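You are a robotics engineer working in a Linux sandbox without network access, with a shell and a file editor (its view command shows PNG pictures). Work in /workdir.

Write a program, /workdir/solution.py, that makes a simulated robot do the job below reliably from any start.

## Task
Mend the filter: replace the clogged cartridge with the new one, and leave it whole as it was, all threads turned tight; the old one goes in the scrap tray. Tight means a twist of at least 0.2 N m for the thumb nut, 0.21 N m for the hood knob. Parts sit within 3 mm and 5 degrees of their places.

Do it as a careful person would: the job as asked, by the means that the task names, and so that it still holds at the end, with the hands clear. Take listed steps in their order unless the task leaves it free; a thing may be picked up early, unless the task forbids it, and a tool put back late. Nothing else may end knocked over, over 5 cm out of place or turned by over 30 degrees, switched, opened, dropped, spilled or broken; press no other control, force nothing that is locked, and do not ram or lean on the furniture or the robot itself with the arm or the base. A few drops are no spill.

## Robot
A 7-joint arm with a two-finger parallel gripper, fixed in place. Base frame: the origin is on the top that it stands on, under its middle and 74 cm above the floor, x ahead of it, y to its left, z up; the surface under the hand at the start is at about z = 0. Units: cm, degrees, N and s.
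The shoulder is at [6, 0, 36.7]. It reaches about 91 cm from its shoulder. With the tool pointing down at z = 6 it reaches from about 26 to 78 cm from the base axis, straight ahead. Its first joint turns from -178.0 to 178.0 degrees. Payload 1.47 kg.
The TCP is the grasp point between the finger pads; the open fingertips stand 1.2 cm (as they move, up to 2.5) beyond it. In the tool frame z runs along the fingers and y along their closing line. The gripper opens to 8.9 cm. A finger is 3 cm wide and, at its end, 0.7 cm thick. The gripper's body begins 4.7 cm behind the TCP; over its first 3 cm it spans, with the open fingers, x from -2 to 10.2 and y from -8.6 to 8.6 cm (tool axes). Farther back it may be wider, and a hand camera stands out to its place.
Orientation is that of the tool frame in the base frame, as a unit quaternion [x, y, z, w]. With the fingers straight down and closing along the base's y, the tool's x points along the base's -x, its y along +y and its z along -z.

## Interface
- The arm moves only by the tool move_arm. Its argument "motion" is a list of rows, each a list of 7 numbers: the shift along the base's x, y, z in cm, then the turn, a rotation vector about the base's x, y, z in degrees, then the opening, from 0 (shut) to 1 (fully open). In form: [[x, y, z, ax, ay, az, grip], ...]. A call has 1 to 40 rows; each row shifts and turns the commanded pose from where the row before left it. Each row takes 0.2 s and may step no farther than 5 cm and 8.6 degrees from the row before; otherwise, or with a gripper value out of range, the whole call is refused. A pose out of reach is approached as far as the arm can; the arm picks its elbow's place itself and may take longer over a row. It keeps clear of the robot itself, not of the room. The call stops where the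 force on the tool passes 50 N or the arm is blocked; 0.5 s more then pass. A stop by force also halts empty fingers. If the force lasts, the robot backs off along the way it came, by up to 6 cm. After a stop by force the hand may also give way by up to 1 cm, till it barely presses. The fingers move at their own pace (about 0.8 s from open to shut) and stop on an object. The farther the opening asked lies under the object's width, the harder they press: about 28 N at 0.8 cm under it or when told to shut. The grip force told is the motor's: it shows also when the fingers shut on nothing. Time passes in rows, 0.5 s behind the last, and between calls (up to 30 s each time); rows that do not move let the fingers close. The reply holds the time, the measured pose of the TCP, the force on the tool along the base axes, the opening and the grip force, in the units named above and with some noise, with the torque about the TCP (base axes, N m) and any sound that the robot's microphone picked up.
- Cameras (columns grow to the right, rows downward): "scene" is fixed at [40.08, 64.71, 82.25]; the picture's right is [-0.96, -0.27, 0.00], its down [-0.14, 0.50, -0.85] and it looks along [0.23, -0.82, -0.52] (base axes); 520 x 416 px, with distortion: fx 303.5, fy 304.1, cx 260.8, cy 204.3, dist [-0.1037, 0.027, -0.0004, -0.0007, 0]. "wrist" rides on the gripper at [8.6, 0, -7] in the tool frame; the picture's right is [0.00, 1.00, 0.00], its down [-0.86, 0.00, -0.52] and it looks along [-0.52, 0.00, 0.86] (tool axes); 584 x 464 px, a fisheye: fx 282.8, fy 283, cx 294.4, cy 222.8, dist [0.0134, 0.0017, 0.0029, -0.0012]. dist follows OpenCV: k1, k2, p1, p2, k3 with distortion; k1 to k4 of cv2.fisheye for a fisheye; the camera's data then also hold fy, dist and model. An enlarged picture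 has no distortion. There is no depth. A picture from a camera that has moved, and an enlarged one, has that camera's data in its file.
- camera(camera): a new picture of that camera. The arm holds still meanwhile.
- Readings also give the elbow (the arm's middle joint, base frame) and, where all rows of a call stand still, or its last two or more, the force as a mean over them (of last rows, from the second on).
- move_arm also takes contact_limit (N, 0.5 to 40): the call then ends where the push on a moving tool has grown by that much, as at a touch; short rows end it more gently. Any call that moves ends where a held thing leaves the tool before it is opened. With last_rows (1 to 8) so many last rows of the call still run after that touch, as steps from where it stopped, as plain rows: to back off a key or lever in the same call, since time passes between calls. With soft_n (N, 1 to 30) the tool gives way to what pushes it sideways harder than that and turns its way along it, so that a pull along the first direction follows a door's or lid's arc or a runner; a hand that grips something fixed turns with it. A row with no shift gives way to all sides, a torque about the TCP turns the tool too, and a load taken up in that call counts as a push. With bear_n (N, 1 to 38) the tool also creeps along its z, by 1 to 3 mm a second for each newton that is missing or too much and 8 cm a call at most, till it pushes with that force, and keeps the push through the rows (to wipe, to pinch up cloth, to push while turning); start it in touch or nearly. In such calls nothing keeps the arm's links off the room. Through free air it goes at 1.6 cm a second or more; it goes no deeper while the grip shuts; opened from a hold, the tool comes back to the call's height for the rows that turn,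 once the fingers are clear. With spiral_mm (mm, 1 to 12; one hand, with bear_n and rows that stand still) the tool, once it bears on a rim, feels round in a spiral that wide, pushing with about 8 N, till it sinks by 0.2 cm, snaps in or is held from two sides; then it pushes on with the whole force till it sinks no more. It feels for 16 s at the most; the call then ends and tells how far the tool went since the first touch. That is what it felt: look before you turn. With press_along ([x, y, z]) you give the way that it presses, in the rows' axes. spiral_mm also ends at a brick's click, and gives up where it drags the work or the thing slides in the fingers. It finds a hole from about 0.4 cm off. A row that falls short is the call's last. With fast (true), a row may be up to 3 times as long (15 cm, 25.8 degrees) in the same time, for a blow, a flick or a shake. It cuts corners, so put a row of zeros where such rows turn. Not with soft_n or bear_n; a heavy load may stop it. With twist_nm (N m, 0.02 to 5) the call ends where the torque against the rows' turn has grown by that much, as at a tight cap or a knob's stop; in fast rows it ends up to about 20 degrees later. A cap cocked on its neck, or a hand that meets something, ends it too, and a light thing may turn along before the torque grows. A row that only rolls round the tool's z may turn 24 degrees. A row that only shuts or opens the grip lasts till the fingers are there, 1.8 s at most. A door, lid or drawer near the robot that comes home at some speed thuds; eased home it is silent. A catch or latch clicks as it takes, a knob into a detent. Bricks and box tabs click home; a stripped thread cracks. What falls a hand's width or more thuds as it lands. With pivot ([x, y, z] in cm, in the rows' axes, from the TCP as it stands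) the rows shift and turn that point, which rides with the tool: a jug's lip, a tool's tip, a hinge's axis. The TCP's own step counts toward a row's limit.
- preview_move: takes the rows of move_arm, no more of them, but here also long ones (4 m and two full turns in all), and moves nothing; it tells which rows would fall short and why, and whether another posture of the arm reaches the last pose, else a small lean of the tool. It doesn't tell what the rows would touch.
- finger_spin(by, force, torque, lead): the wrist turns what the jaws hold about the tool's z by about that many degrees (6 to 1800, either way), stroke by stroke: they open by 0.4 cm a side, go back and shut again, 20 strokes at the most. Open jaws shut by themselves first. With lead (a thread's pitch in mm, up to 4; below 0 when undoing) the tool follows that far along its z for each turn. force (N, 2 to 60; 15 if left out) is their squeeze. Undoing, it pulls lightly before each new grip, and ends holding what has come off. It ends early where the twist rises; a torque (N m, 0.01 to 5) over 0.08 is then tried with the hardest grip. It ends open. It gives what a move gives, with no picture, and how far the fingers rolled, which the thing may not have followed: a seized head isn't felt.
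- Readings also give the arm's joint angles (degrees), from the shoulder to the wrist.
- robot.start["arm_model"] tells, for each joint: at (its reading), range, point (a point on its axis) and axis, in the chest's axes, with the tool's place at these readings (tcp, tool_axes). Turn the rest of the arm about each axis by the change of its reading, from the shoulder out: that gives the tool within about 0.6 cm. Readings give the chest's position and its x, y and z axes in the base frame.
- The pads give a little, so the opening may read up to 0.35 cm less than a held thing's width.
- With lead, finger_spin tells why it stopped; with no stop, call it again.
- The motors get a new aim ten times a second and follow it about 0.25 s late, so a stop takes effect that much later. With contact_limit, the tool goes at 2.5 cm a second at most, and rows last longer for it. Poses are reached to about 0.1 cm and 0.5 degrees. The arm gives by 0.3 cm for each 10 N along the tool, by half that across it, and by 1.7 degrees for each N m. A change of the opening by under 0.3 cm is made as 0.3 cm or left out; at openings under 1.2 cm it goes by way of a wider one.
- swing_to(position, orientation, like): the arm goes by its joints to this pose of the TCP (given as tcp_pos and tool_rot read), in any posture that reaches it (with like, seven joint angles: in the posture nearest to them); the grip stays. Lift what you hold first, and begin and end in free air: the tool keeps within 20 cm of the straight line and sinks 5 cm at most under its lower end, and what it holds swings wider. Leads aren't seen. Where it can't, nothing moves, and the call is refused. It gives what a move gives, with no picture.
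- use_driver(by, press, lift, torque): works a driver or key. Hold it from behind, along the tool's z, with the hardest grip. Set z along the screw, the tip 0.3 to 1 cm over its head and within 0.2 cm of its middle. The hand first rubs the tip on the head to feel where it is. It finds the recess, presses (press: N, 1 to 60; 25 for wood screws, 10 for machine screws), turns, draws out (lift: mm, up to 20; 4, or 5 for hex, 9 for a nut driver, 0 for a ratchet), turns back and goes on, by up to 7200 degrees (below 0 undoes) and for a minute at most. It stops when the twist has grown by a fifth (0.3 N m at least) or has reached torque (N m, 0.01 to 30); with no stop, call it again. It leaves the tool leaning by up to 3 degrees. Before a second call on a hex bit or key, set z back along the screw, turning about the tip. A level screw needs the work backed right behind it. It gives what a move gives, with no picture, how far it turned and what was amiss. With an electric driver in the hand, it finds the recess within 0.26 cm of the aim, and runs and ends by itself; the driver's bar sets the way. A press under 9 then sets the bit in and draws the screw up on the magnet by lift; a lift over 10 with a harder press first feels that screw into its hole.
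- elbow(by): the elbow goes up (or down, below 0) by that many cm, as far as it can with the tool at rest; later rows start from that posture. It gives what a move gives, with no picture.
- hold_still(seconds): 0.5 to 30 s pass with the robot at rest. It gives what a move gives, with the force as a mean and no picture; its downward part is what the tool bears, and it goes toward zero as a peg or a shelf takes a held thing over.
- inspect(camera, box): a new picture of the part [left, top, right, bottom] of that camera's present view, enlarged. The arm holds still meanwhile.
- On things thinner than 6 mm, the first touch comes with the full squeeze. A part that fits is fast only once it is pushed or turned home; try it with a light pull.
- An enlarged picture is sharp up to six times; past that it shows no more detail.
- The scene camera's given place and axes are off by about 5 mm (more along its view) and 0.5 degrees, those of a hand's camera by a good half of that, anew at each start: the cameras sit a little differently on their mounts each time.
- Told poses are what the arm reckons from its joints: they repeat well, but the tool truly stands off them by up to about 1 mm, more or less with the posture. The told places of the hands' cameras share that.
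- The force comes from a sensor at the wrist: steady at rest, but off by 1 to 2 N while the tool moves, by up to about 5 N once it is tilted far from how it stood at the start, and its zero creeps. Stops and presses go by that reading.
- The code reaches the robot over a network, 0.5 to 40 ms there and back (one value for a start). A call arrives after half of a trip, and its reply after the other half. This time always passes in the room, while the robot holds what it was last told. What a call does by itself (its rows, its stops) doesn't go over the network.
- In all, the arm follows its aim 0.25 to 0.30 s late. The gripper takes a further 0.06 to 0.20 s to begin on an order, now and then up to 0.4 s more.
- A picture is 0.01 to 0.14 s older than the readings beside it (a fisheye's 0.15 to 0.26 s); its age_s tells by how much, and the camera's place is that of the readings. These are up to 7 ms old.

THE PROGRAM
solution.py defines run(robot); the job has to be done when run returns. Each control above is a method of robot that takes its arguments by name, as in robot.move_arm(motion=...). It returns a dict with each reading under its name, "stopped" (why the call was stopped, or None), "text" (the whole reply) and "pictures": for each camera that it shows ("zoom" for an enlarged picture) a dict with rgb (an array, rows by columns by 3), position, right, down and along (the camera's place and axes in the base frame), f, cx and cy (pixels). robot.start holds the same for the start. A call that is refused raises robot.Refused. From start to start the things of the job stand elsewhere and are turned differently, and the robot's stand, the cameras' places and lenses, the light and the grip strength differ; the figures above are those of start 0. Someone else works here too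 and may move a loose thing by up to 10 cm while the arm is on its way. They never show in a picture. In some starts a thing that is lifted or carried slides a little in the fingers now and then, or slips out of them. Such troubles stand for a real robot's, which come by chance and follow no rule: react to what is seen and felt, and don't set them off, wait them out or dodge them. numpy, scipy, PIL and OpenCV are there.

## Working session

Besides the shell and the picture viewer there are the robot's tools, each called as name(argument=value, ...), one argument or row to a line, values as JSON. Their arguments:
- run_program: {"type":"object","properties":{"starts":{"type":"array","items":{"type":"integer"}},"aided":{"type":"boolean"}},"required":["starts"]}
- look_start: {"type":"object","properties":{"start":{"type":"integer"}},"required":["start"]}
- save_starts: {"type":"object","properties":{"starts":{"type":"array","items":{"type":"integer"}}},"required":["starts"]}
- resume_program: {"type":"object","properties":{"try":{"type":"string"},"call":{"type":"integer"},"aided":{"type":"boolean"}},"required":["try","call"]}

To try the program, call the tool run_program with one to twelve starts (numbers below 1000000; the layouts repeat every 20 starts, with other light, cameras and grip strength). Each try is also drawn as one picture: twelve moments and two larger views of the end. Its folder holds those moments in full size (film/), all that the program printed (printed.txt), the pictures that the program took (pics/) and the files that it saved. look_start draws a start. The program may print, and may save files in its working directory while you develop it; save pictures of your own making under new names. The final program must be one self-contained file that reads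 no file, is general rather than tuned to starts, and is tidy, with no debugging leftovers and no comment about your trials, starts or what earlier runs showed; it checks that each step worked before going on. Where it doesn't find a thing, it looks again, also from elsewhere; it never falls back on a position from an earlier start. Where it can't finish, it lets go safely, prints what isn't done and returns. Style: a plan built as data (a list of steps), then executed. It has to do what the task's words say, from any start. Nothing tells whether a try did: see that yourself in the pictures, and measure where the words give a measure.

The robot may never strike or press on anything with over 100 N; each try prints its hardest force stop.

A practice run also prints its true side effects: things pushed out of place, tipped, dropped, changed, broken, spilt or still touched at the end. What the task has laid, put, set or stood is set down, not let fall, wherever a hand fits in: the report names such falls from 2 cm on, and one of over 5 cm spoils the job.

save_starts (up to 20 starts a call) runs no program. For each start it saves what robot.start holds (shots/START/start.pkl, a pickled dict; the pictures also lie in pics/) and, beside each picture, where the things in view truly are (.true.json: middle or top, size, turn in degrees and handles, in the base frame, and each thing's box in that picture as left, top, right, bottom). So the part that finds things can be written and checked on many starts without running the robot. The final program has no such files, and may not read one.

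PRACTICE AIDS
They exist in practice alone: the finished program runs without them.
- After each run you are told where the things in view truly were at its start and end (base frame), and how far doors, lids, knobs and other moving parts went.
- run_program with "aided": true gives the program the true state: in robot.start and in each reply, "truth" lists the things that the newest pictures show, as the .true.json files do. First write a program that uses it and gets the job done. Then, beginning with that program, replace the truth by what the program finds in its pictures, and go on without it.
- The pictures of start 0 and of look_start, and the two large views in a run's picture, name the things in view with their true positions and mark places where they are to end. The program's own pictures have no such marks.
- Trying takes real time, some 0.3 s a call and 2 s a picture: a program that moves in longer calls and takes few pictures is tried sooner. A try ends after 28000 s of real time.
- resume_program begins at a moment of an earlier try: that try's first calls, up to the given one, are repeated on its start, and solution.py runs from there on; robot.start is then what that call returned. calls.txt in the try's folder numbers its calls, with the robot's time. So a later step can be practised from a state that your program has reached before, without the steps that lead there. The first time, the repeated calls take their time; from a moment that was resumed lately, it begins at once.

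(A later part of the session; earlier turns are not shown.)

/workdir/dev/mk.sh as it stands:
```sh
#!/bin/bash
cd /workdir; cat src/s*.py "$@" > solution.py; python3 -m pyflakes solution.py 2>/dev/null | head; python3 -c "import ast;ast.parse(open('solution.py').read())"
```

```bash
cd /workdir && dev/mk.sh; cp solution.py dev/solution_clean_v9.py; rm -rf dev/src_v9; cp -r src dev/src_v9; wc -l solution.py; awk 'length>120' solution.py | wc -l; grep -n -i -E 'truth|dbg|pickle|open\(|trial|start [0-9]' solution.py; diff dev/solution_clean_v8.py solution.py
```

```text
1906 solution.py
0
953c953
<     """A way to take a part, and what it is good for: to "use" the part, to "turn" it over or just to "move" it."""
---
>     """A way to take a part, and what it is good for: to "use" the part, "turn" it over, "move" it or "pull" it out."""
959a960
>     pull: float = 0.0   # along the heading
964a966,970
>     @property
>     def path(self):
>         """The places of the TCP while it is down at the part."""
>         return [self.tcp + way * towards(self.heading) for way in np.linspace(0, self.pull, 3 if self.pull else 1)]
> 
1007a1014,1026
> def pulling_grasps(pose):
>     """Grasps at either end of a long part on its side, to pull it from under what hangs over the rest."""
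>     part, azimuth = pose.part, bearing(pose.middle)
>     if part.height < 5 or abs(pose.axis[2]) > 0.3:
>         return
>     for end, ahead, pitch in product((pose, pose.flipped), (1, -1), (0.0, 35.0)):
>         heading, width = azimuth + wrap(bearing(ahead * end.axis) - azimuth), 2 * part.radius
>         down = tool_turn(heading, pitch).apply(UP)
>         tcp = kept_clear(end.top - 1.2 * end.axis - (finger_reach(width) - 1) * down, pose, heading, pitch, width)
>         if abs(heading - azimuth) <= 150:
>             yield 20 + pitch / 5, Grasp(tcp, heading, width, "pull", pitch, pull=0.7 * ahead * part.height)
> 
> 
1021c1040
<     return best + list(moving_grasps(pose))
---
>     return [*best, *moving_grasps(pose), *pulling_grasps(pose)]
1110c1129,1134
<         return self.crowding(grasp.tcp, grasp.heading, grasp.opening, part, grasp.pitch)
---
>         """The crowding of a grasp. It is ruled out if the fingers would take the tray's wall between them."""
>         tips = [[0, side * (grasp.opening / 2 + 0.3), finger_reach(grasp.opening)] for side in (-1, 1)]
>         tips = grasp.tcp + tool_turn(grasp.heading, grasp.pitch).apply(tips)
>         if tips[0, 2] < TRAY_RIM + 0.5 and self.tray_margin(tips).prod() < 0:
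>             return np.inf
>         return max(self.crowding(tcp, grasp.heading, grasp.opening, part, grasp.pitch) for tcp in grasp.path)
1529a1554,1556
>             if grasp.purpose == "pull":
>                 self.pull_out(pose, grasp)
>                 continue
1535a1563,1571
> 
>     def pull_out(self, pose, grasp):
>         """Draws a fallen part along the bench by the end that is held, and lets it go there."""
>         arm = self.arm
>         arm.move(grasp.path[-1] + 0.1 * UP, step=0.5, contact_limit=6)
>         self.bench.loose[pose.part] = pose.moved(arm.tcp - grasp.tcp)
>         arm.release(grasp.opening)
>         arm.rise(TRAVEL)
>         arm.go(pitch=0.0)
```

run_program(
  starts=[400,401,402,403,404,405,406,407,408,409],
)

```text
start 400: the program ran to its end; ended at 437 s after 287 calls; force stops 0; side effects: none; picture: runs/069_start400/film.png
truly, at the start (base frame, cm): new cartridge middle [56.0, -16.3, 2.8], turned 97.0 degrees; filter hood middle [46.0, -12.0, 7.6], turned 180.0 degrees; hood knob middle [46.0, -12.0, 13.1], turned 180.0 degrees; scrap top [29.5, -10.5, 0.4], turned 180.0 degrees; leaflet middle [20.7, -29.2, 13.3], turned -177.0 degrees; scrap tray middle [29.5, -10.5, 1.5], turned 180.0 degrees
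truly, at the end (base frame, cm): new cartridge middle [56.0, -16.3, 2.8], turned 97.0 degrees; clamp disc middle [46.0, -12.0, 9.2], turned -179.0 degrees; filter hood middle [55.2, -4.4, 4.6], turned 180.0 degrees; thumb nut middle [9.4, 7.1, 1.3], turned 161.0 degrees; hood knob middle [44.1, -1.8, 1.0], turned -24.0 degrees; clogged cartridge middle [46.0, -12.0, 5.8], turned -179.0 degrees; scrap top [29.5, -10.5, 0.4], turned 180.0 degrees; leaflet middle [20.7, -29.2, 13.3], turned -177.0 degrees; scrap tray middle [29.5, -10.5, 1.5], turned 180.0 degrees
Done: find the filter
Done: find the scrap tray and the new cartridge
Done: take off the hood knob
Done: take off the hood
The thumb nut slipped out of the fingers; looking for it.
Stopped: the thumb nut was not found. Not done: take off the thumb nut; take off the clamp disc; put the clogged cartridge in the scrap tray; put on the new cartridge; put on the clamp disc; screw on the thumb nut; tighten the thumb nut; put on the hood; turn the hood as it was; screw on the hood knob; tighten the hood knob; see that the hood has stayed in place.

start 401: the program ran to its end; ended at 879 s after 574 calls; force stops 0; side effects: none; picture: runs/069_start401/film.png
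truly, at the start (base frame, cm): new cartridge middle [54.3, 10.8, 2.8], turned 86.0 degrees; filter hood middle [56.0, -7.0, 7.6], turned 180.0 degrees; hood knob middle [56.0, -7.0, 13.1], turned 180.0 degrees; scrap top [39.5, -5.5, 0.4], turned 180.0 degrees
truly, at the end (base frame, cm): filter hood middle [56.0, -7.0, 7.6], turned -180.0 degrees; hood knob middle [56.0, -7.0, 13.1], turned -110.0 degrees; clogged cartridge middle [39.3, -5.5, 3.2], turned 180.0 degrees; scrap top [39.5, -5.5, 0.4], turned 180.0 degrees; scrap tray middle [39.5, -5.5, 1.5], turned 180.0 degrees
Done: find the filter
Done: find the scrap tray and the new cartridge
Done: take off the hood knob
Done: take off the hood
Done: take off the thumb nut
Done: take off the clamp disc
Done: put the clogged cartridge in the scrap tray
Done: put on the new cartridge
Done: put on the clamp disc
Done: screw on the thumb nut
Done: tighten the thumb nut
Done: put on the hood
Done: turn the hood as it was
Done: screw on the hood knob
Done: tighten the hood knob
Done: see that the hood has stayed in place

start 402: the program ran to its end; ended at 897 s after 582 calls; force stops 0; side effects: none; picture: runs/069_start402/film.png
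truly, at the start (base frame, cm): new cartridge middle [38.6, 13.4, 2.8], turned 55.0 degrees; filter hood middle [41.0, 3.0, 7.6], turned 180.0 degrees; hood knob middle [41.0, 3.0, 13.1], turned 180.0 degrees; scrap top [24.5, 4.5, 0.4], turned 180.0 degrees
truly, at the end (base frame, cm): filter hood middle [41.1, 3.0, 7.6], turned -180.0 degrees; hood knob middle [41.0, 3.0, 13.1], turned 64.0 degrees; clogged cartridge middle [27.3, 5.7, 3.2], turned -167.0 degrees; scrap top [24.5, 4.5, 0.4], turned 180.0 degrees; scrap tray middle [24.5, 4.5, 1.5], turned 180.0 degrees; leaflet middle [25.1, -27.1, 13.3], turned 163.0 degrees
Done: find the filter
Done: find the scrap tray and the new cartridge
Done: take off the hood knob
Done: take off the hood
Done: take off the thumb nut
Done: take off the clamp disc
Done: put the clogged cartridge in the scrap tray
Done: put on the new cartridge
Done: put on the clamp disc
Done: screw on the thumb nut
Done: tighten the thumb nut
Done: put on the hood
Done: turn the hood as it was
Done: screw on the hood knob
Done: tighten the hood knob
Done: see that the hood has stayed in place

start 403: the program ran to its end; ended at 918 s after 589 calls; force stops 0; side effects: none; picture: runs/069_start403/film.png
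truly, at the start (base frame, cm): new cartridge middle [46.7, -7.8, 2.8], turned -89.0 degrees; filter hood middle [41.0, -17.0, 7.6], turned 180.0 degrees; hood knob middle [41.0, -17.0, 13.1], turned 180.0 degrees; scrap top [24.5, -15.5, 0.4], turned 180.0 degrees; scrap tray middle [24.5, -15.5, 1.5], turned 180.0 degrees
truly, at the end (base frame, cm): filter hood middle [41.0, -17.1, 7.6], turned 177.0 degrees; hood knob middle [41.0, -17.0, 13.1], turned -154.0 degrees; clogged cartridge middle [24.4, -15.6, 3.2], turned -175.0 degrees; scrap top [24.5, -15.5, 0.4], turned 180.0 degrees; scrap tray middle [24.5, -15.5, 1.5], turned 180.0 degrees; leaflet middle [16.2, -34.6, 13.3], turned 179.0 degrees
Done: find the filter
Done: find the scrap tray and the new cartridge
Done: take off the hood knob
Done: take off the hood
Done: take off the thumb nut
Done: take off the clamp disc
Done: put the clogged cartridge in the scrap tray
Done: put on the new cartridge
Done: put on the clamp disc
Done: screw on the thumb nut
Done: tighten the thumb nut
Done: put on the hood
Done: turn the hood as it was
Done: screw on the hood knob
Done: tighten the hood knob
Done: see that the hood has stayed in place

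start 404: the program ran to its end; ended at 923 s after 616 calls; force stops 0; side effects: none; picture: runs/069_start404/film.png
truly, at the start (base frame, cm): new cartridge middle [37.4, -43.1, 2.8], turned -167.0 degrees; filter hood middle [43.1, -33.2, 7.6], turned -45.0 degrees; hood knob middle [43.1, -33.2, 13.1], turned -45.0 degrees; scrap top [53.7, -46.0, 0.4], turned -45.0 degrees
truly, at the end (base frame, cm): filter hood middle [43.1, -33.2, 7.6], turned -45.0 degrees; hood knob middle [43.1, -33.2, 13.1], turned 178.0 degrees; clogged cartridge middle [53.9, -46.4, 3.2], turned -124.0 degrees; scrap top [53.7, -46.0, 0.4], turned -45.0 degrees; scrap tray middle [53.7, -46.0, 1.5], turned -45.0 degrees; leaflet middle [78.6, -42.4, 13.3], turned -44.0 degrees
Done: find the filter
Done: find the scrap tray and the new cartridge
Done: take off the hood knob
Done: take off the hood
Done: take off the thumb nut
Done: take off the clamp disc
Done: put the clogged cartridge in the scrap tray
Done: put on the new cartridge
Done: put on the clamp disc
Done: screw on the thumb nut
Done: tighten the thumb nut
Done: put on the hood
Done: turn the hood as it was
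Done: screw on the hood knob
Done: tighten the hood knob
Done: see that the hood has stayed in place

start 405: the program ran to its end; ended at 882 s after 572 calls; force stops 0; side effects: none; picture: runs/069_start405/film.png
truly, at the start (base frame, cm): new cartridge middle [60.2, -17.0, 2.8], turned 104.0 degrees; filter hood middle [46.0, -12.0, 7.6], turned 180.0 degrees; hood knob middle [46.0, -12.0, 13.1], turned 180.0 degrees; scrap top [29.5, -10.5, 0.4], turned 180.0 degrees; leaflet middle [18.1, -43.9, 13.3], turned 163.0 degrees
truly, at the end (base frame, cm): filter hood middle [46.0, -12.0, 7.6], turned 179.0 degrees; hood knob middle [46.0, -12.0, 13.1], turned 51.0 degrees; clogged cartridge middle [29.1, -10.4, 3.2], turned -175.0 degrees; scrap top [29.5, -10.5, 0.4], turned 180.0 degrees; scrap tray middle [29.5, -10.5, 1.5], turned 180.0 degrees
Done: find the filter
Done: find the scrap tray and the new cartridge
Done: take off the hood knob
Done: take off the hood
Done: take off the thumb nut
Done: take off the clamp disc
Done: put the clogged cartridge in the scrap tray
Done: put on the new cartridge
Done: put on the clamp disc
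Done: screw on the thumb nut
Done: tighten the thumb nut
Done: put on the hood
Done: turn the hood as it was
Done: screw on the hood knob
Done: tighten the hood knob
Done: see that the hood has stayed in place

start 406: the program ran to its end; ended at 911 s after 587 calls; force stops 0; side effects: none; picture: runs/069_start406/film.png
truly, at the start (base frame, cm): new cartridge middle [64.0, -16.3, 2.8], turned -172.0 degrees; filter hood middle [46.0, -17.0, 7.6], turned 180.0 degrees; hood knob middle [46.0, -17.0, 13.1], turned 180.0 degrees; scrap top [29.5, -15.5, 0.4], turned 180.0 degrees
truly, at the end (base frame, cm): filter hood middle [46.0, -17.0, 7.6], turned -180.0 degrees; hood knob middle [46.0, -17.0, 13.1], turned 50.0 degrees; clogged cartridge middle [29.1, -15.4, 3.2], turned -179.0 degrees; scrap top [29.5, -15.5, 0.4], turned 180.0 degrees; scrap tray middle [29.5, -15.5, 1.5], turned 180.0 degrees; leaflet middle [26.7, -48.2, 13.3], turned 169.0 degrees
Done: find the filter
Done: find the scrap tray and the new cartridge
Done: take off the hood knob
Done: take off the hood
Done: take off the thumb nut
Done: take off the clamp disc
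Done: put the clogged cartridge in the scrap tray
Done: put on the new cartridge
Done: put on the clamp disc
Done: screw on the thumb nut
Done: tighten the thumb nut
Done: put on the hood
Done: turn the hood as it was
Done: screw on the hood knob
Done: tighten the hood knob
Done: see that the hood has stayed in place

start 407: the program ran to its end; ended at 896 s after 583 calls; force stops 0; side effects: none; picture: runs/069_start407/film.png
truly, at the start (base frame, cm): new cartridge middle [52.0, 7.3, 2.8], turned -42.0 degrees; filter hood middle [51.0, -12.0, 7.6], turned 180.0 degrees; hood knob middle [51.0, -12.0, 13.1], turned 180.0 degrees; scrap top [34.5, -10.5, 0.4], turned 180.0 degrees; scrap tray middle [34.5, -10.5, 1.5], turned 180.0 degrees
truly, at the end (base frame, cm): filter hood middle [51.0, -12.0, 7.6], turned 177.0 degrees; hood knob middle [51.0, -12.0, 13.1], turned 65.0 degrees; clogged cartridge middle [34.3, -10.4, 3.2], turned -178.0 degrees; scrap top [34.5, -10.5, 0.4], turned 180.0 degrees; scrap tray middle [34.5, -10.5, 1.5], turned 180.0 degrees; leaflet middle [21.4, -33.9, 13.3], turned -163.0 degrees
Done: find the filter
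Done: find the scrap tray and the new cartridge
Done: take off the hood knob
Done: take off the hood
Done: take off the thumb nut
Done: take off the clamp disc
Done: put the clogged cartridge in the scrap tray
Done: put on the new cartridge
Done: put on the clamp disc
Done: screw on the thumb nut
Done: tighten the thumb nut
Done: put on the hood
Done: turn the hood as it was
Done: screw on the hood knob
Done: tighten the hood knob
Done: see that the hood has stayed in place

start 408: the program ran to its end; ended at 917 s after 598 calls; force stops 0; side effects: none; picture: runs/069_start408/film.png
truly, at the start (base frame, cm): new cartridge middle [41.9, 5.5, 2.8], turned -76.0 degrees; filter hood middle [51.0, -7.0, 7.6], turned 180.0 degrees; hood knob middle [51.0, -7.0, 13.1], turned 180.0 degrees; scrap top [34.5, -5.5, 0.4], turned 180.0 degrees; leaflet middle [25.1, -31.9, 13.3], turned -174.0 degrees
truly, at the end (base frame, cm): filter hood middle [51.0, -7.0, 7.6], turned 180.0 degrees; hood knob middle [51.0, -7.0, 13.1], turned -115.0 degrees; clogged cartridge middle [34.1, -5.6, 3.2], turned -174.0 degrees; scrap top [34.5, -5.5, 0.4], turned 180.0 degrees; scrap tray middle [34.5, -5.5, 1.5], turned 180.0 degrees; leaflet middle [25.1, -31.9, 13.3], turned -174.0 degrees
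Done: find the filter
Done: find the scrap tray and the new cartridge
Done: take off the hood knob
Done: take off the hood
Done: take off the thumb nut
Done: take off the clamp disc
Done: put the clogged cartridge in the scrap tray
Done: put on the new cartridge
Done: put on the clamp disc
Done: screw on the thumb nut
Done: tighten the thumb nut
Done: put on the hood
Done: turn the hood as it was
Done: screw on the hood knob
Done: tighten the hood knob
Done: see that the hood has stayed in place

start 409: the program ran to its end; ended at 1310 s after 821 calls; force stops 0; side effects: none; picture: runs/069_start409/film.png
truly, at the start (base frame, cm): new cartridge middle [55.8, -9.0, 2.8], turned 162.0 degrees; filter hood middle [46.0, -12.0, 7.6], turned 180.0 degrees; hood knob middle [46.0, -12.0, 13.1], turned 180.0 degrees; scrap top [29.5, -10.5, 0.4], turned 180.0 degrees; scrap tray middle [29.5, -10.5, 1.5], turned 180.0 degrees
truly, at the end (base frame, cm): filter hood middle [46.0, -12.0, 7.6], turned 179.0 degrees; hood knob middle [46.0, -12.0, 13.1], turned 61.0 degrees; clogged cartridge middle [29.2, -10.3, 3.2], turned 179.0 degrees; scrap top [29.5, -10.5, 0.4], turned 180.0 degrees; scrap tray middle [29.5, -10.5, 1.5], turned 180.0 degrees
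Done: find the filter
Done: find the scrap tray and the new cartridge
Done: take off the hood knob
Done: take off the hood
Done: take off the thumb nut
Done: take off the clamp disc
Done: put the clogged cartridge in the scrap tray
The new cartridge slipped out of the fingers; looking for it.
The new cartridge slipped out of the fingers; looking for it.
The new cartridge slipped out of the fingers; looking for it.
Done: put on the new cartridge
Done: put on the clamp disc
Done: screw on the thumb nut
Done: tighten the thumb nut
Done: put on the hood
Done: turn the hood as it was
Done: screw on the hood knob
Done: tighten the hood knob
Done: see that the hood has stayed in place
```

```bash
cd /workdir && cmp solution.py dev/solution_clean_v9.py && wc -l solution.py && ls runs | tail -15 && cat dev/inner.py
```

```text
1906 solution.py
068_start315
068_start316
068_start317
068_start318
068_start319
069_start400
069_start401
069_start402
069_start403
069_start404
069_start405
069_start406
069_start407
069_start408
069_start409
import glob,json,sys,cv2,numpy as np
tiles=[]
for d in sorted(glob.glob(f'/workdir/runs/{sys.argv[1]}_start*')):
    best=None
    for f in sorted(glob.glob(d+'/pics/*_zoom.png'),key=lambda f:int(f.split('/')[-1].split('_')[0])):
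        im=cv2.imread(f); h,w=im.shape[:2]
        c=np.log(im[int(.25*h):int(.55*h),int(.38*w):int(.62*w)].astype(float)+8)
        brass=((c[...,2]-c[...,0])>0.55)&((c[...,1]-(c[...,2]+c[...,0])/2)>0.1)
        if brass.mean()>0.3: best=im
    t=cv2.resize(best,(320,320),interpolation=cv2.INTER_AREA); cv2.putText(t,d.split('start')[1],(5,20),0,0.7,(0,0,255),2); tiles.append(t)
while len(tiles)%4: tiles.append(0*tiles[0])
cv2.imwrite('/tmp/inner.png',np.vstack([np.hstack(tiles[i:i+4]) for i in range(0,len(tiles),4)]))
```

run_program(
  starts=[410,411,412,413,414,415,416,417,418,419],
)

```text
start 410: the program ran to its end; ended at 950 s after 634 calls; force stops 0; side effects: none; picture: runs/070_start410/film.png
truly, at the start (base frame, cm): new cartridge middle [59.3, -21.5, 2.8], turned 29.0 degrees; filter hood middle [46.0, -17.0, 7.6], turned -180.0 degrees; hood knob middle [46.0, -17.0, 13.1], turned -180.0 degrees; scrap top [29.5, -15.5, 0.4], turned -180.0 degrees; leaflet middle [22.2, -46.0, 13.3], turned -165.0 degrees; scrap tray middle [29.5, -15.5, 1.5], turned -180.0 degrees
truly, at the end (base frame, cm): filter hood middle [46.0, -17.0, 7.6], turned 178.0 degrees; hood knob middle [46.0, -17.0, 13.1], turned 56.0 degrees; clogged cartridge middle [29.3, -15.7, 3.2], turned -179.0 degrees; scrap top [29.5, -15.5, 0.4], turned -180.0 degrees; scrap tray middle [29.5, -15.5, 1.5], turned -180.0 degrees; leaflet middle [22.2, -46.0, 13.3], turned -165.0 degrees
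Done: find the filter
Done: find the scrap tray and the new cartridge
Done: take off the hood knob
Done: take off the hood
Done: take off the thumb nut
Done: take off the clamp disc
Done: put the clogged cartridge in the scrap tray
Done: put on the new cartridge
Done: put on the clamp disc
Done: screw on the thumb nut
Done: tighten the thumb nut
Done: put on the hood
Done: turn the hood as it was
Done: screw on the hood knob
Done: tighten the hood knob
Done: see that the hood has stayed in place

start 411: the program ran to its end; ended at 1253 s after 786 calls; force stops 0; side effects: none; picture: runs/070_start411/film.png
truly, at the start (base frame, cm): new cartridge middle [63.8, -21.0, 2.8], turned -167.0 degrees; filter hood middle [46.0, -17.0, 7.6], turned -180.0 degrees; hood knob middle [46.0, -17.0, 13.1], turned -180.0 degrees; scrap top [29.5, -15.5, 0.4], turned -180.0 degrees; scrap tray middle [29.5, -15.5, 1.5], turned -180.0 degrees
truly, at the end (base frame, cm): filter hood middle [46.0, -17.0, 7.6], turned -180.0 degrees; hood knob middle [46.0, -17.0, 13.1], turned -32.0 degrees; clogged cartridge middle [29.0, -15.5, 3.2], turned 177.0 degrees; scrap top [29.5, -15.5, 0.4], turned 180.0 degrees; scrap tray middle [29.5, -15.5, 1.5], turned 180.0 degrees; leaflet middle [14.8, -39.4, 13.3], turned 168.0 degrees
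Done: find the filter
Done: find the scrap tray and the new cartridge
The hood knob slipped out of the fingers; looking for it.
Done: take off the hood knob
Done: take off the hood
Done: take off the thumb nut
Done: take off the clamp disc
Done: put the clogged cartridge in the scrap tray
Done: put on the new cartridge
Done: put on the clamp disc
Done: screw on the thumb nut
Done: tighten the thumb nut
Done: put on the hood
Done: turn the hood as it was
Done: screw on the hood knob
Done: tighten the hood knob
Done: see that the hood has stayed in place

start 412: the program ran to its end; ended at 878 s after 587 calls; force stops 0; side effects: none; picture: runs/070_start412/film.png
truly, at the start (base frame, cm): new cartridge middle [75.4, 11.6, 2.8], turned 16.0 degrees; filter hood middle [56.0, -2.0, 7.6], turned 180.0 degrees; hood knob middle [56.0, -2.0, 13.1], turned 180.0 degrees; scrap top [39.5, -0.5, 0.4], turned 180.0 degrees; scrap tray middle [39.5, -0.5, 1.5], turned 180.0 degrees; leaflet middle [28.1, -29.3, 13.3], turned 168.0 degrees
truly, at the end (base frame, cm): filter hood middle [56.0, -2.0, 7.6], turned 178.0 degrees; hood knob middle [56.0, -2.0, 13.1], turned -154.0 degrees; clogged cartridge middle [39.2, -0.6, 3.2], turned -175.0 degrees; scrap top [39.5, -0.5, 0.4], turned 180.0 degrees; scrap tray middle [39.5, -0.5, 1.5], turned 180.0 degrees
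Done: find the filter
Done: find the scrap tray and the new cartridge
Done: take off the hood knob
Done: take off the hood
Done: take off the thumb nut
Done: take off the clamp disc
Done: put the clogged cartridge in the scrap tray
Done: put on the new cartridge
Done: put on the clamp disc
Done: screw on the thumb nut
Done: tighten the thumb nut
Done: put on the hood
Done: turn the hood as it was
Done: screw on the hood knob
Done: tighten the hood knob
Done: see that the hood has stayed in place

start 413: the program ran to its end; ended at 1004 s after 638 calls; force stops 0; side effects: none; picture: runs/070_start413/film.png
truly, at the start (base frame, cm): new cartridge middle [62.4, -5.3, 2.8], turned 96.0 degrees; filter hood middle [51.0, 3.0, 7.6], turned -180.0 degrees; hood knob middle [51.0, 3.0, 13.1], turned -180.0 degrees; scrap top [34.5, 4.5, 0.4], turned -180.0 degrees; scrap tray middle [34.5, 4.5, 1.5], turned -180.0 degrees
truly, at the end (base frame, cm): filter hood middle [51.0, 3.0, 7.6], turned 180.0 degrees; hood knob middle [51.0, 3.0, 13.1], turned 71.0 degrees; clogged cartridge middle [34.1, 4.4, 3.2], turned 178.0 degrees; scrap top [34.5, 4.5, 0.4], turned 180.0 degrees; scrap tray middle [34.5, 4.5, 1.5], turned 180.0 degrees; leaflet middle [25.2, -23.7, 13.3], turned -177.0 degrees
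Done: find the filter
Done: find the scrap tray and the new cartridge
Done: take off the hood knob
Done: take off the hood
Done: take off the thumb nut
Done: take off the clamp disc
Done: put the clogged cartridge in the scrap tray
Done: put on the new cartridge
Done: put on the clamp disc
Done: screw on the thumb nut
Done: tighten the thumb nut
Done: put on the hood
Done: turn the hood as it was
Done: screw on the hood knob
Done: tighten the hood knob
Done: see that the hood has stayed in place

start 414: the program ran to its end; ended at 944 s after 607 calls; force stops 0; side effects: none; picture: runs/070_start414/film.png
truly, at the start (base frame, cm): new cartridge middle [56.1, -15.2, 2.8], turned -157.0 degrees; filter hood middle [46.0, -7.0, 7.6], turned 180.0 degrees; hood knob middle [46.0, -7.0, 13.1], turned 180.0 degrees; scrap top [29.5, -5.5, 0.4], turned 180.0 degrees; scrap tray middle [29.5, -5.5, 1.5], turned 180.0 degrees
truly, at the end (base frame, cm): filter hood middle [46.0, -7.0, 7.6], turned 180.0 degrees; hood knob middle [46.0, -7.0, 13.1], turned -82.0 degrees; clogged cartridge middle [29.3, -5.5, 3.2], turned -174.0 degrees; scrap top [29.5, -5.5, 0.4], turned 180.0 degrees; scrap tray middle [29.5, -5.5, 1.5], turned 180.0 degrees
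Done: find the filter
Done: find the scrap tray and the new cartridge
Done: take off the hood knob
Done: take off the hood
Done: take off the thumb nut
Done: take off the clamp disc
Done: put the clogged cartridge in the scrap tray
Done: put on the new cartridge
Done: put on the clamp disc
Done: screw on the thumb nut
Done: tighten the thumb nut
Done: put on the hood
Done: turn the hood as it was
Done: screw on the hood knob
Done: tighten the hood knob
Done: see that the hood has stayed in place

start 415: the program ran to its end; ended at 888 s after 581 calls; force stops 0; side effects: none; picture: runs/070_start415/film.png
truly, at the start (base frame, cm): new cartridge middle [69.3, 15.8, 2.8], turned 120.0 degrees; filter hood middle [56.0, -2.0, 7.6], turned 180.0 degrees; hood knob middle [56.0, -2.0, 13.1], turned 180.0 degrees; scrap top [39.5, -0.5, 0.4], turned 180.0 degrees; leaflet middle [32.7, -21.7, 13.3], turned 176.0 degrees
truly, at the end (base frame, cm): filter hood middle [56.0, -2.0, 7.6], turned -179.0 degrees; hood knob middle [56.0, -2.0, 13.1], turned -21.0 degrees; clogged cartridge middle [39.0, -0.5, 3.2], turned 176.0 degrees; scrap top [39.5, -0.5, 0.4], turned 180.0 degrees; scrap tray middle [39.5, -0.5, 1.5], turned 180.0 degrees; leaflet middle [32.7, -21.7, 13.3], turned 176.0 degrees
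Done: find the filter
Done: find the scrap tray and the new cartridge
Done: take off the hood knob
Done: take off the hood
Done: take off the thumb nut
Done: take off the clamp disc
Done: put the clogged cartridge in the scrap tray
Done: put on the new cartridge
Done: put on the clamp disc
Done: screw on the thumb nut
Done: tighten the thumb nut
Done: put on the hood
Done: turn the hood as it was
Done: screw on the hood knob
Done: tighten the hood knob
Done: see that the hood has stayed in place

start 416: the program ran to its end; ended at 908 s after 578 calls; force stops 0; side effects: none; picture: runs/070_start416/film.png
truly, at the start (base frame, cm): new cartridge middle [49.2, -17.9, 2.8], turned 161.0 degrees; filter hood middle [46.0, -7.0, 7.6], turned 180.0 degrees; hood knob middle [46.0, -7.0, 13.1], turned 180.0 degrees; scrap top [29.5, -5.5, 0.4], turned 180.0 degrees; leaflet middle [18.7, -36.3, 13.3], turned 164.0 degrees; scrap tray middle [29.5, -5.5, 1.5], turned 180.0 degrees
truly, at the end (base frame, cm): filter hood middle [46.0, -7.0, 7.6], turned 180.0 degrees; hood knob middle [46.0, -7.0, 13.1], turned 68.0 degrees; clogged cartridge middle [29.2, -5.2, 3.2], turned -180.0 degrees; scrap top [29.5, -5.5, 0.4], turned 180.0 degrees; scrap tray middle [29.5, -5.5, 1.5], turned 180.0 degrees
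Done: find the filter
Done: find the scrap tray and the new cartridge
Done: take off the hood knob
Done: take off the hood
Done: take off the thumb nut
Done: take off the clamp disc
Done: put the clogged cartridge in the scrap tray
Done: put on the new cartridge
Done: put on the clamp disc
Done: screw on the thumb nut
Done: tighten the thumb nut
Done: put on the hood
Done: turn the hood as it was
Done: screw on the hood knob
Done: tighten the hood knob
Done: see that the hood has stayed in place

start 417: the program ran to its end; ended at 878 s after 579 calls; force stops 0; side effects: none; picture: runs/070_start417/film.png
truly, at the start (base frame, cm): new cartridge middle [41.9, -16.3, 2.8], turned 125.0 degrees; filter hood middle [51.0, -7.0, 7.6], turned 180.0 degrees; hood knob middle [51.0, -7.0, 13.1], turned 180.0 degrees; scrap top [34.5, -5.5, 0.4], turned 180.0 degrees; scrap tray middle [34.5, -5.5, 1.5], turned 180.0 degrees; leaflet middle [32.7, -42.1, 13.3], turned 173.0 degrees
truly, at the end (base frame, cm): filter hood middle [51.0, -7.0, 7.6], turned -180.0 degrees; hood knob middle [51.0, -7.0, 13.1], turned 113.0 degrees; clogged cartridge middle [34.3, -5.4, 3.2], turned -177.0 degrees; scrap top [34.5, -5.5, 0.4], turned 180.0 degrees; scrap tray middle [34.5, -5.5, 1.5], turned 180.0 degrees
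Done: find the filter
Done: find the scrap tray and the new cartridge
Done: take off the hood knob
Done: take off the hood
Done: take off the thumb nut
Done: take off the clamp disc
Done: put the clogged cartridge in the scrap tray
Done: put on the new cartridge
Done: put on the clamp disc
Done: screw on the thumb nut
Done: tighten the thumb nut
Done: put on the hood
Done: turn the hood as it was
Done: screw on the hood knob
Done: tighten the hood knob
Done: see that the hood has stayed in place

start 418: the program ran to its end; ended at 884 s after 581 calls; force stops 0; side effects: none; picture: runs/070_start418/film.png
truly, at the start (base frame, cm): new cartridge middle [68.8, -24.4, 2.8], turned -30.0 degrees; filter hood middle [56.0, -17.0, 7.6], turned 180.0 degrees; hood knob middle [56.0, -17.0, 13.1], turned 180.0 degrees; scrap top [39.5, -15.5, 0.4], turned 180.0 degrees; scrap tray middle [39.5, -15.5, 1.5], turned 180.0 degrees; leaflet middle [20.3, -33.4, 13.3], turned 180.0 degrees
truly, at the end (base frame, cm): filter hood middle [56.0, -17.0, 7.6], turned -180.0 degrees; hood knob middle [56.0, -17.0, 13.1], turned 63.0 degrees; clogged cartridge middle [39.4, -15.3, 3.2], turned 159.0 degrees; scrap top [39.5, -15.5, 0.4], turned 180.0 degrees; scrap tray middle [39.5, -15.5, 1.5], turned 180.0 degrees
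Done: find the filter
Done: find the scrap tray and the new cartridge
Done: take off the hood knob
Done: take off the hood
Done: take off the thumb nut
Done: take off the clamp disc
Done: put the clogged cartridge in the scrap tray
Done: put on the new cartridge
Done: put on the clamp disc
Done: screw on the thumb nut
Done: tighten the thumb nut
Done: put on the hood
Done: turn the hood as it was
Done: screw on the hood knob
Done: tighten the hood knob
Done: see that the hood has stayed in place

start 419: the program ran to its end; ended at 910 s after 601 calls; force stops 0; side effects: none; picture: runs/070_start419/film.png
truly, at the start (base frame, cm): new cartridge middle [65.1, -0.1, 2.8], turned 126.0 degrees; filter hood middle [46.0, -17.0, 7.6], turned 180.0 degrees; hood knob middle [46.0, -17.0, 13.1], turned 180.0 degrees; scrap top [29.5, -15.5, 0.4], turned 180.0 degrees; scrap tray middle [29.5, -15.5, 1.5], turned 180.0 degrees; leaflet middle [29.0, -43.9, 13.3], turned 162.0 degrees
truly, at the end (base frame, cm): filter hood middle [46.0, -17.0, 7.6], turned 179.0 degrees; hood knob middle [46.0, -17.0, 13.1], turned 22.0 degrees; clogged cartridge middle [29.2, -15.3, 3.2], turned -153.0 degrees; scrap top [29.5, -15.5, 0.4], turned 180.0 degrees; scrap tray middle [29.5, -15.5, 1.5], turned 180.0 degrees; leaflet middle [29.0, -43.9, 13.3], turned 162.0 degrees
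Done: find the filter
Done: find the scrap tray and the new cartridge
Done: take off the hood knob
Done: take off the hood
Done: take off the thumb nut
Done: take off the clamp disc
Done: put the clogged cartridge in the scrap tray
Done: put on the new cartridge
Done: put on the clamp disc
Done: screw on the thumb nut
Done: tighten the thumb nut
Done: put on the hood
Done: turn the hood as it was
Done: screw on the hood knob
Done: tighten the hood knob
Done: see that the hood has stayed in place
```

```bash
cd /workdir && python3 dev/inner.py 070 && cp /tmp/inner.png /tmp/inner070.png; python3 dev/inner.py 069 && cp /tmp/inner.png /tmp/inner069.png; cat runs/070_start411/printed.txt | head -30; ls runs/070_start411; cat runs/069_start400/printed.txt
```

```text
Done: find the filter
Done: find the scrap tray and the new cartridge
The hood knob slipped out of the fingers; looking for it.
Done: take off the hood knob
Done: take off the hood
Done: take off the thumb nut
Done: take off the clamp disc
Done: put the clogged cartridge in the scrap tray
Done: put on the new cartridge
Done: put on the clamp disc
Done: screw on the thumb nut
Done: tighten the thumb nut
Done: put on the hood
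Done: turn the hood as it was
Done: screw on the hood knob
Done: tighten the hood knob
Done: see that the hood has stayed in place
calls.txt
film
film.png
pics
printed.txt
solution.py
Done: find the filter
Done: find the scrap tray and the new cartridge
Done: take off the hood knob
Done: take off the hood
The thumb nut slipped out of the fingers; looking for it.
Stopped: the thumb nut was not found. Not done: take off the thumb nut; take off the clamp disc; put the clogged cartridge in the scrap tray; put on the new cartridge; put on the clamp disc; screw on the thumb nut; tighten the thumb nut; put on the hood; turn the hood as it was; screw on the hood knob; tighten the hood knob; see that the hood has stayed in place.
```

View /tmp/inner070.png

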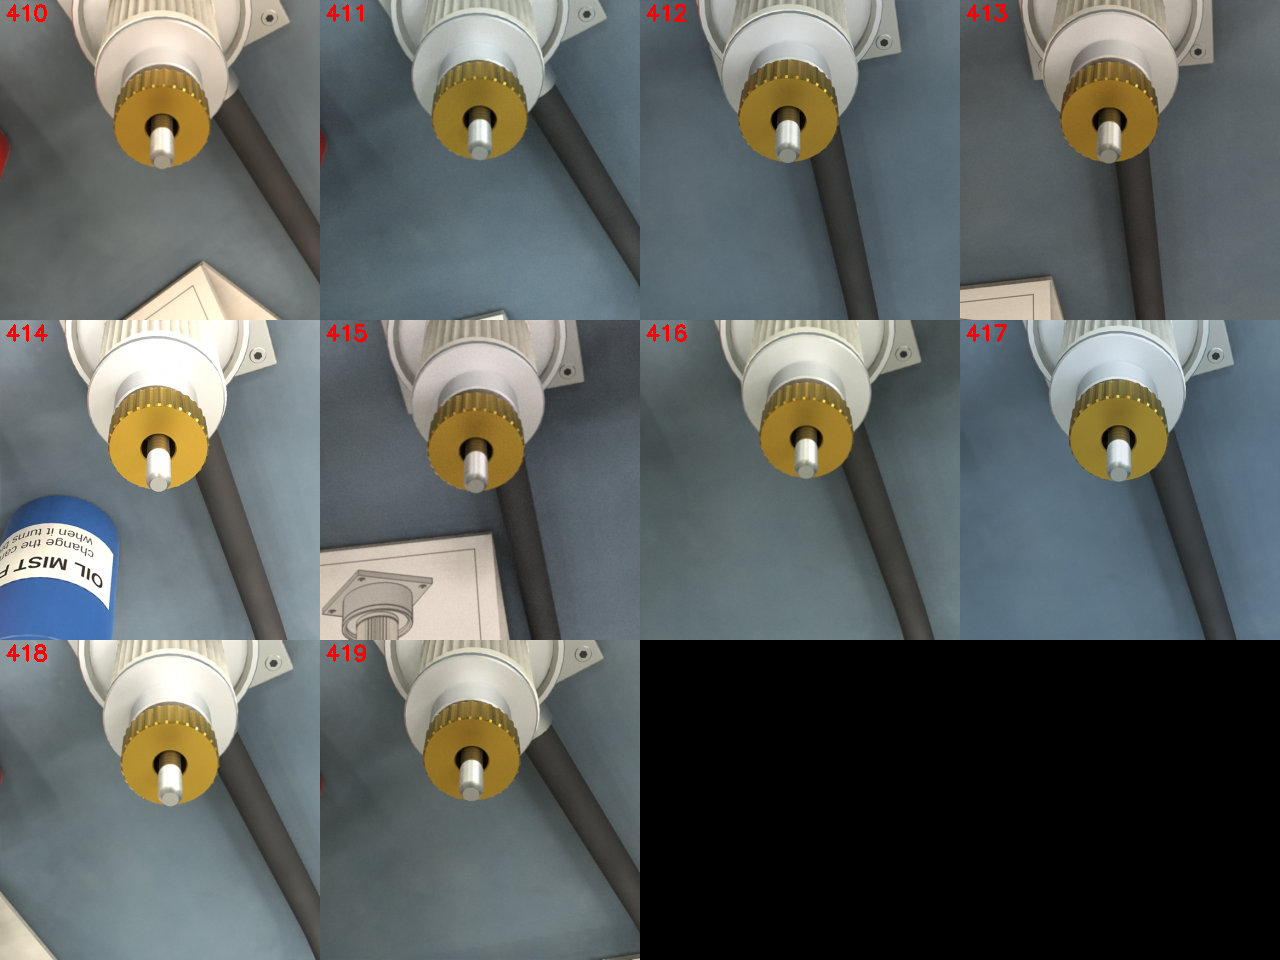

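View /workdir/runs/070_start411/film.png

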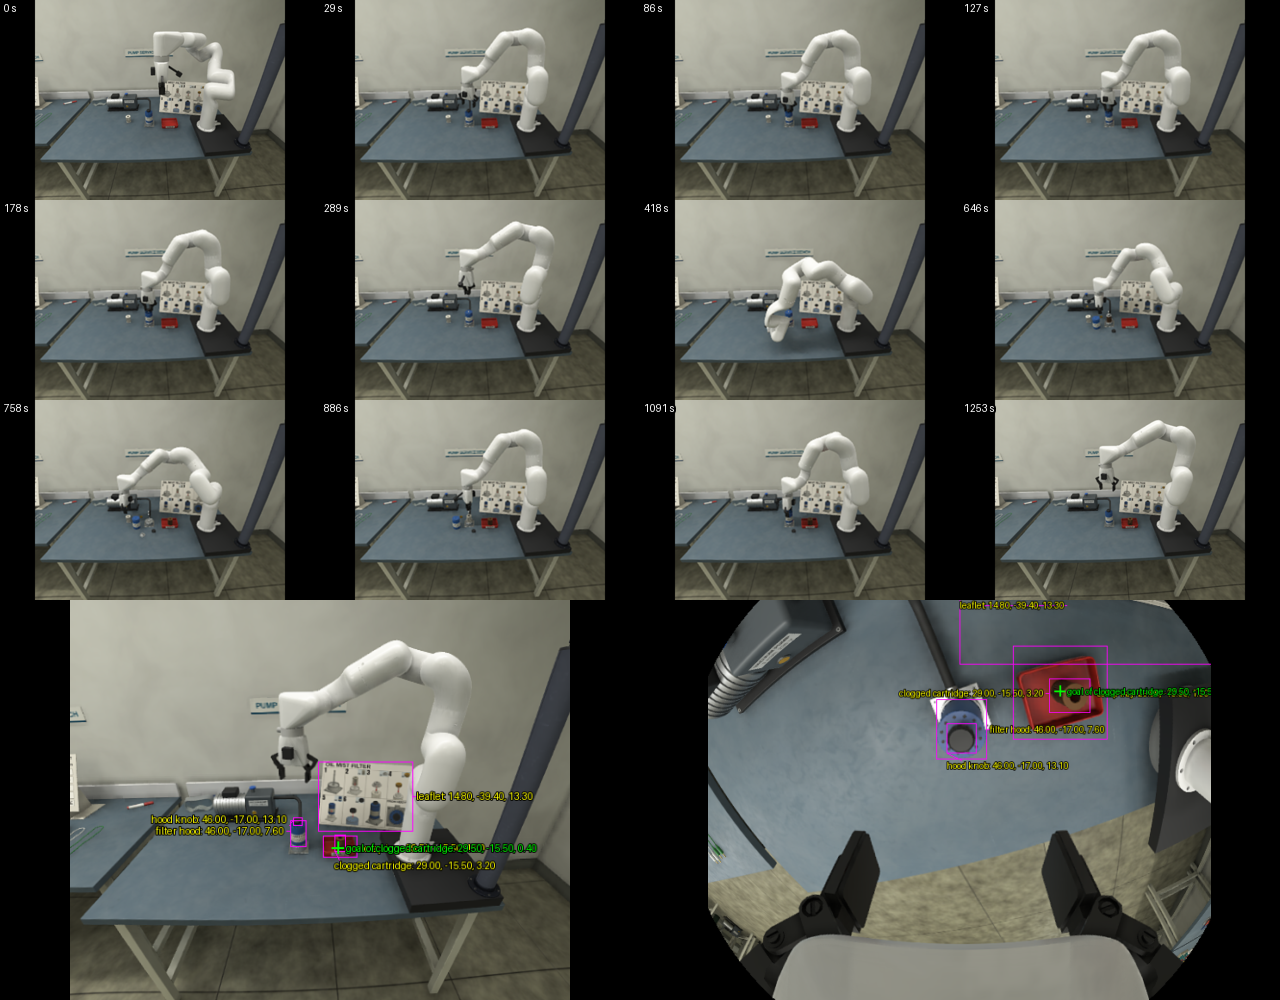

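View /tmp/inner069.png

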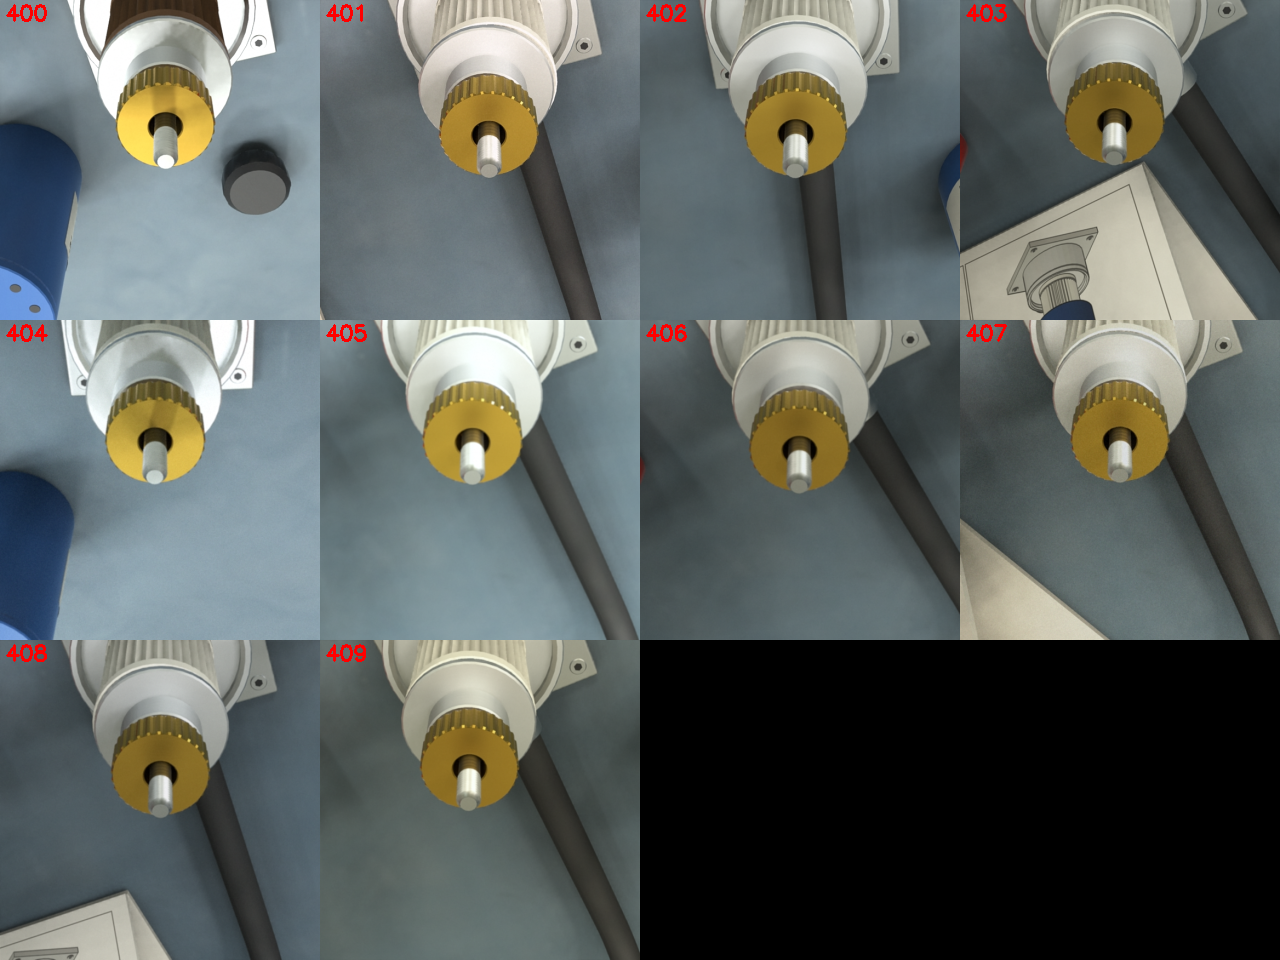

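```bash
cd /workdir && cmp solution.py runs/070_start419/solution.py && cmp solution.py runs/069_start400/solution.py && echo same; grep -nE "open\(|imwrite|imread|pickle|truth|TODO|debug|start [0-9]|np\.save|np\.load" solution.py; grep -n "^import\|^from" solution.py; grep -n "print(" solution.py; sed -n 1,30p solution.py; tail -60 solution.py; grep -l slipped runs/069_*/printed.txt runs/070_*/printed.txt | xargs grep -c slipped
```

```text
same
6:from dataclasses import dataclass
7:from itertools import product
9:import cv2
10:import numpy as np
11:from scipy import ndimage
12:from scipy.optimize import least_squares
13:from scipy.spatial.transform import Rotation
1452:        print(f"The {part.name} slipped out of the fingers; looking for it.")
1843:        print(f"The hood is left turned by {error:.0f} degrees.")
1900:            print(f"Stopped: {reason}. Not done: {left}.")
1902:        print("Done:", name)
1906:        print(f"The hand could not be taken clear: {reason}.")
"""Replaces the clogged cartridge of an oil mist filter.

Lengths are in cm and angles in degrees. Places are in the base frame, with z counted from the bench.
A heading is the compass angle of the tool's x, the side that carries the hand camera.
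"""
from dataclasses import dataclass
from itertools import product

import cv2
import numpy as np
from scipy import ndimage
from scipy.optimize import least_squares
from scipy.spatial.transform import Rotation


@dataclass(frozen=True)
class Part:
    """A round part. Heights are counted from its foot."""
    name: str
    tone: tuple         # lightness, warmth and greenness against the bench
    height: float
    drums: tuple        # radius, from, to
    rings: tuple        # radius, height: further circles on the top or bottom face
    width: float        # where the fingers hold it
    hold: float         # height of the TCP while they do
    seat: float         # height of its foot in the whole filter
    pitch: float = 0.0  # of its thread
    tight: float = 0.0  # N m

    @property
        for _ in range(4):
            error = self.hood_error()
            if abs(error) < 3.5:
                return
            self.grip_on_rod(KNOB, self.azimuth - 40, hard=True)
            self.arm.move(heading=self.azimuth + 40)
            self.arm.release(FULL_OPENING)
            self.align_hood(error)
            self.tighten(KNOB)
        raise Trouble("the knob keeps dragging the hood round")

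    # ------------------------------------------------ ending

    def withdraw(self):
        """Sets down whatever is still held and takes the hand clear."""
        arm = self.arm
        if arm.load:
            grasp = self.taken_from
            if apart(arm.aim, grasp.tcp) > 1:
                arm.rise(max(TRAVEL, arm.load.carry))
                arm.go(at_height(grasp.tcp, arm.aim[2]), grasp.heading, grasp.pitch)
            arm.move(at_height(arm.aim, grasp.tcp[2]), step=0.4, contact_limit=4)
        arm.release(arm.reading["opening"] + 1.6)
        arm.rise(SURVEY)


PLAN = [
    ("find the filter", Job.find_filter),
    ("find the scrap tray and the new cartridge", Job.survey),
    ("take off the hood knob", Job.take_off, KNOB),
    ("take off the hood", Job.take_off, HOOD),
    ("take off the thumb nut", Job.take_off, NUT),
    ("take off the clamp disc", Job.take_off, DISC),
    ("put the clogged cartridge in the scrap tray", Job.scrap, OLD),
    ("put on the new cartridge", Job.put_on, NEW),
    ("put on the clamp disc", Job.put_on, DISC),
    ("screw on the thumb nut", Job.put_on, NUT),
    ("tighten the thumb nut", Job.tighten, NUT),
    ("put on the hood", Job.put_on, HOOD),
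    ("turn the hood as it was", Job.align_hood),
    ("screw on the hood knob", Job.put_on, KNOB),
    ("tighten the hood knob", Job.tighten, KNOB),
    ("see that the hood has stayed in place", Job.check_hood),
]


def run(robot):
    job = Job(robot)
    for number, (name, step, *arguments) in enumerate(PLAN):
        try:
            step(job, *arguments)
        except Exception as reason:
            left = "; ".join(entry[0] for entry in PLAN[number:])
            print(f"Stopped: {reason}. Not done: {left}.")
            break
        print("Done:", name)
    try:
        job.withdraw()
    except (Trouble, Slipped, robot.Refused) as reason:
        print(f"The hand could not be taken clear: {reason}.")
runs/069_start400/printed.txt:1
runs/069_start409/printed.txt:3
runs/070_start411/printed.txt:1
```

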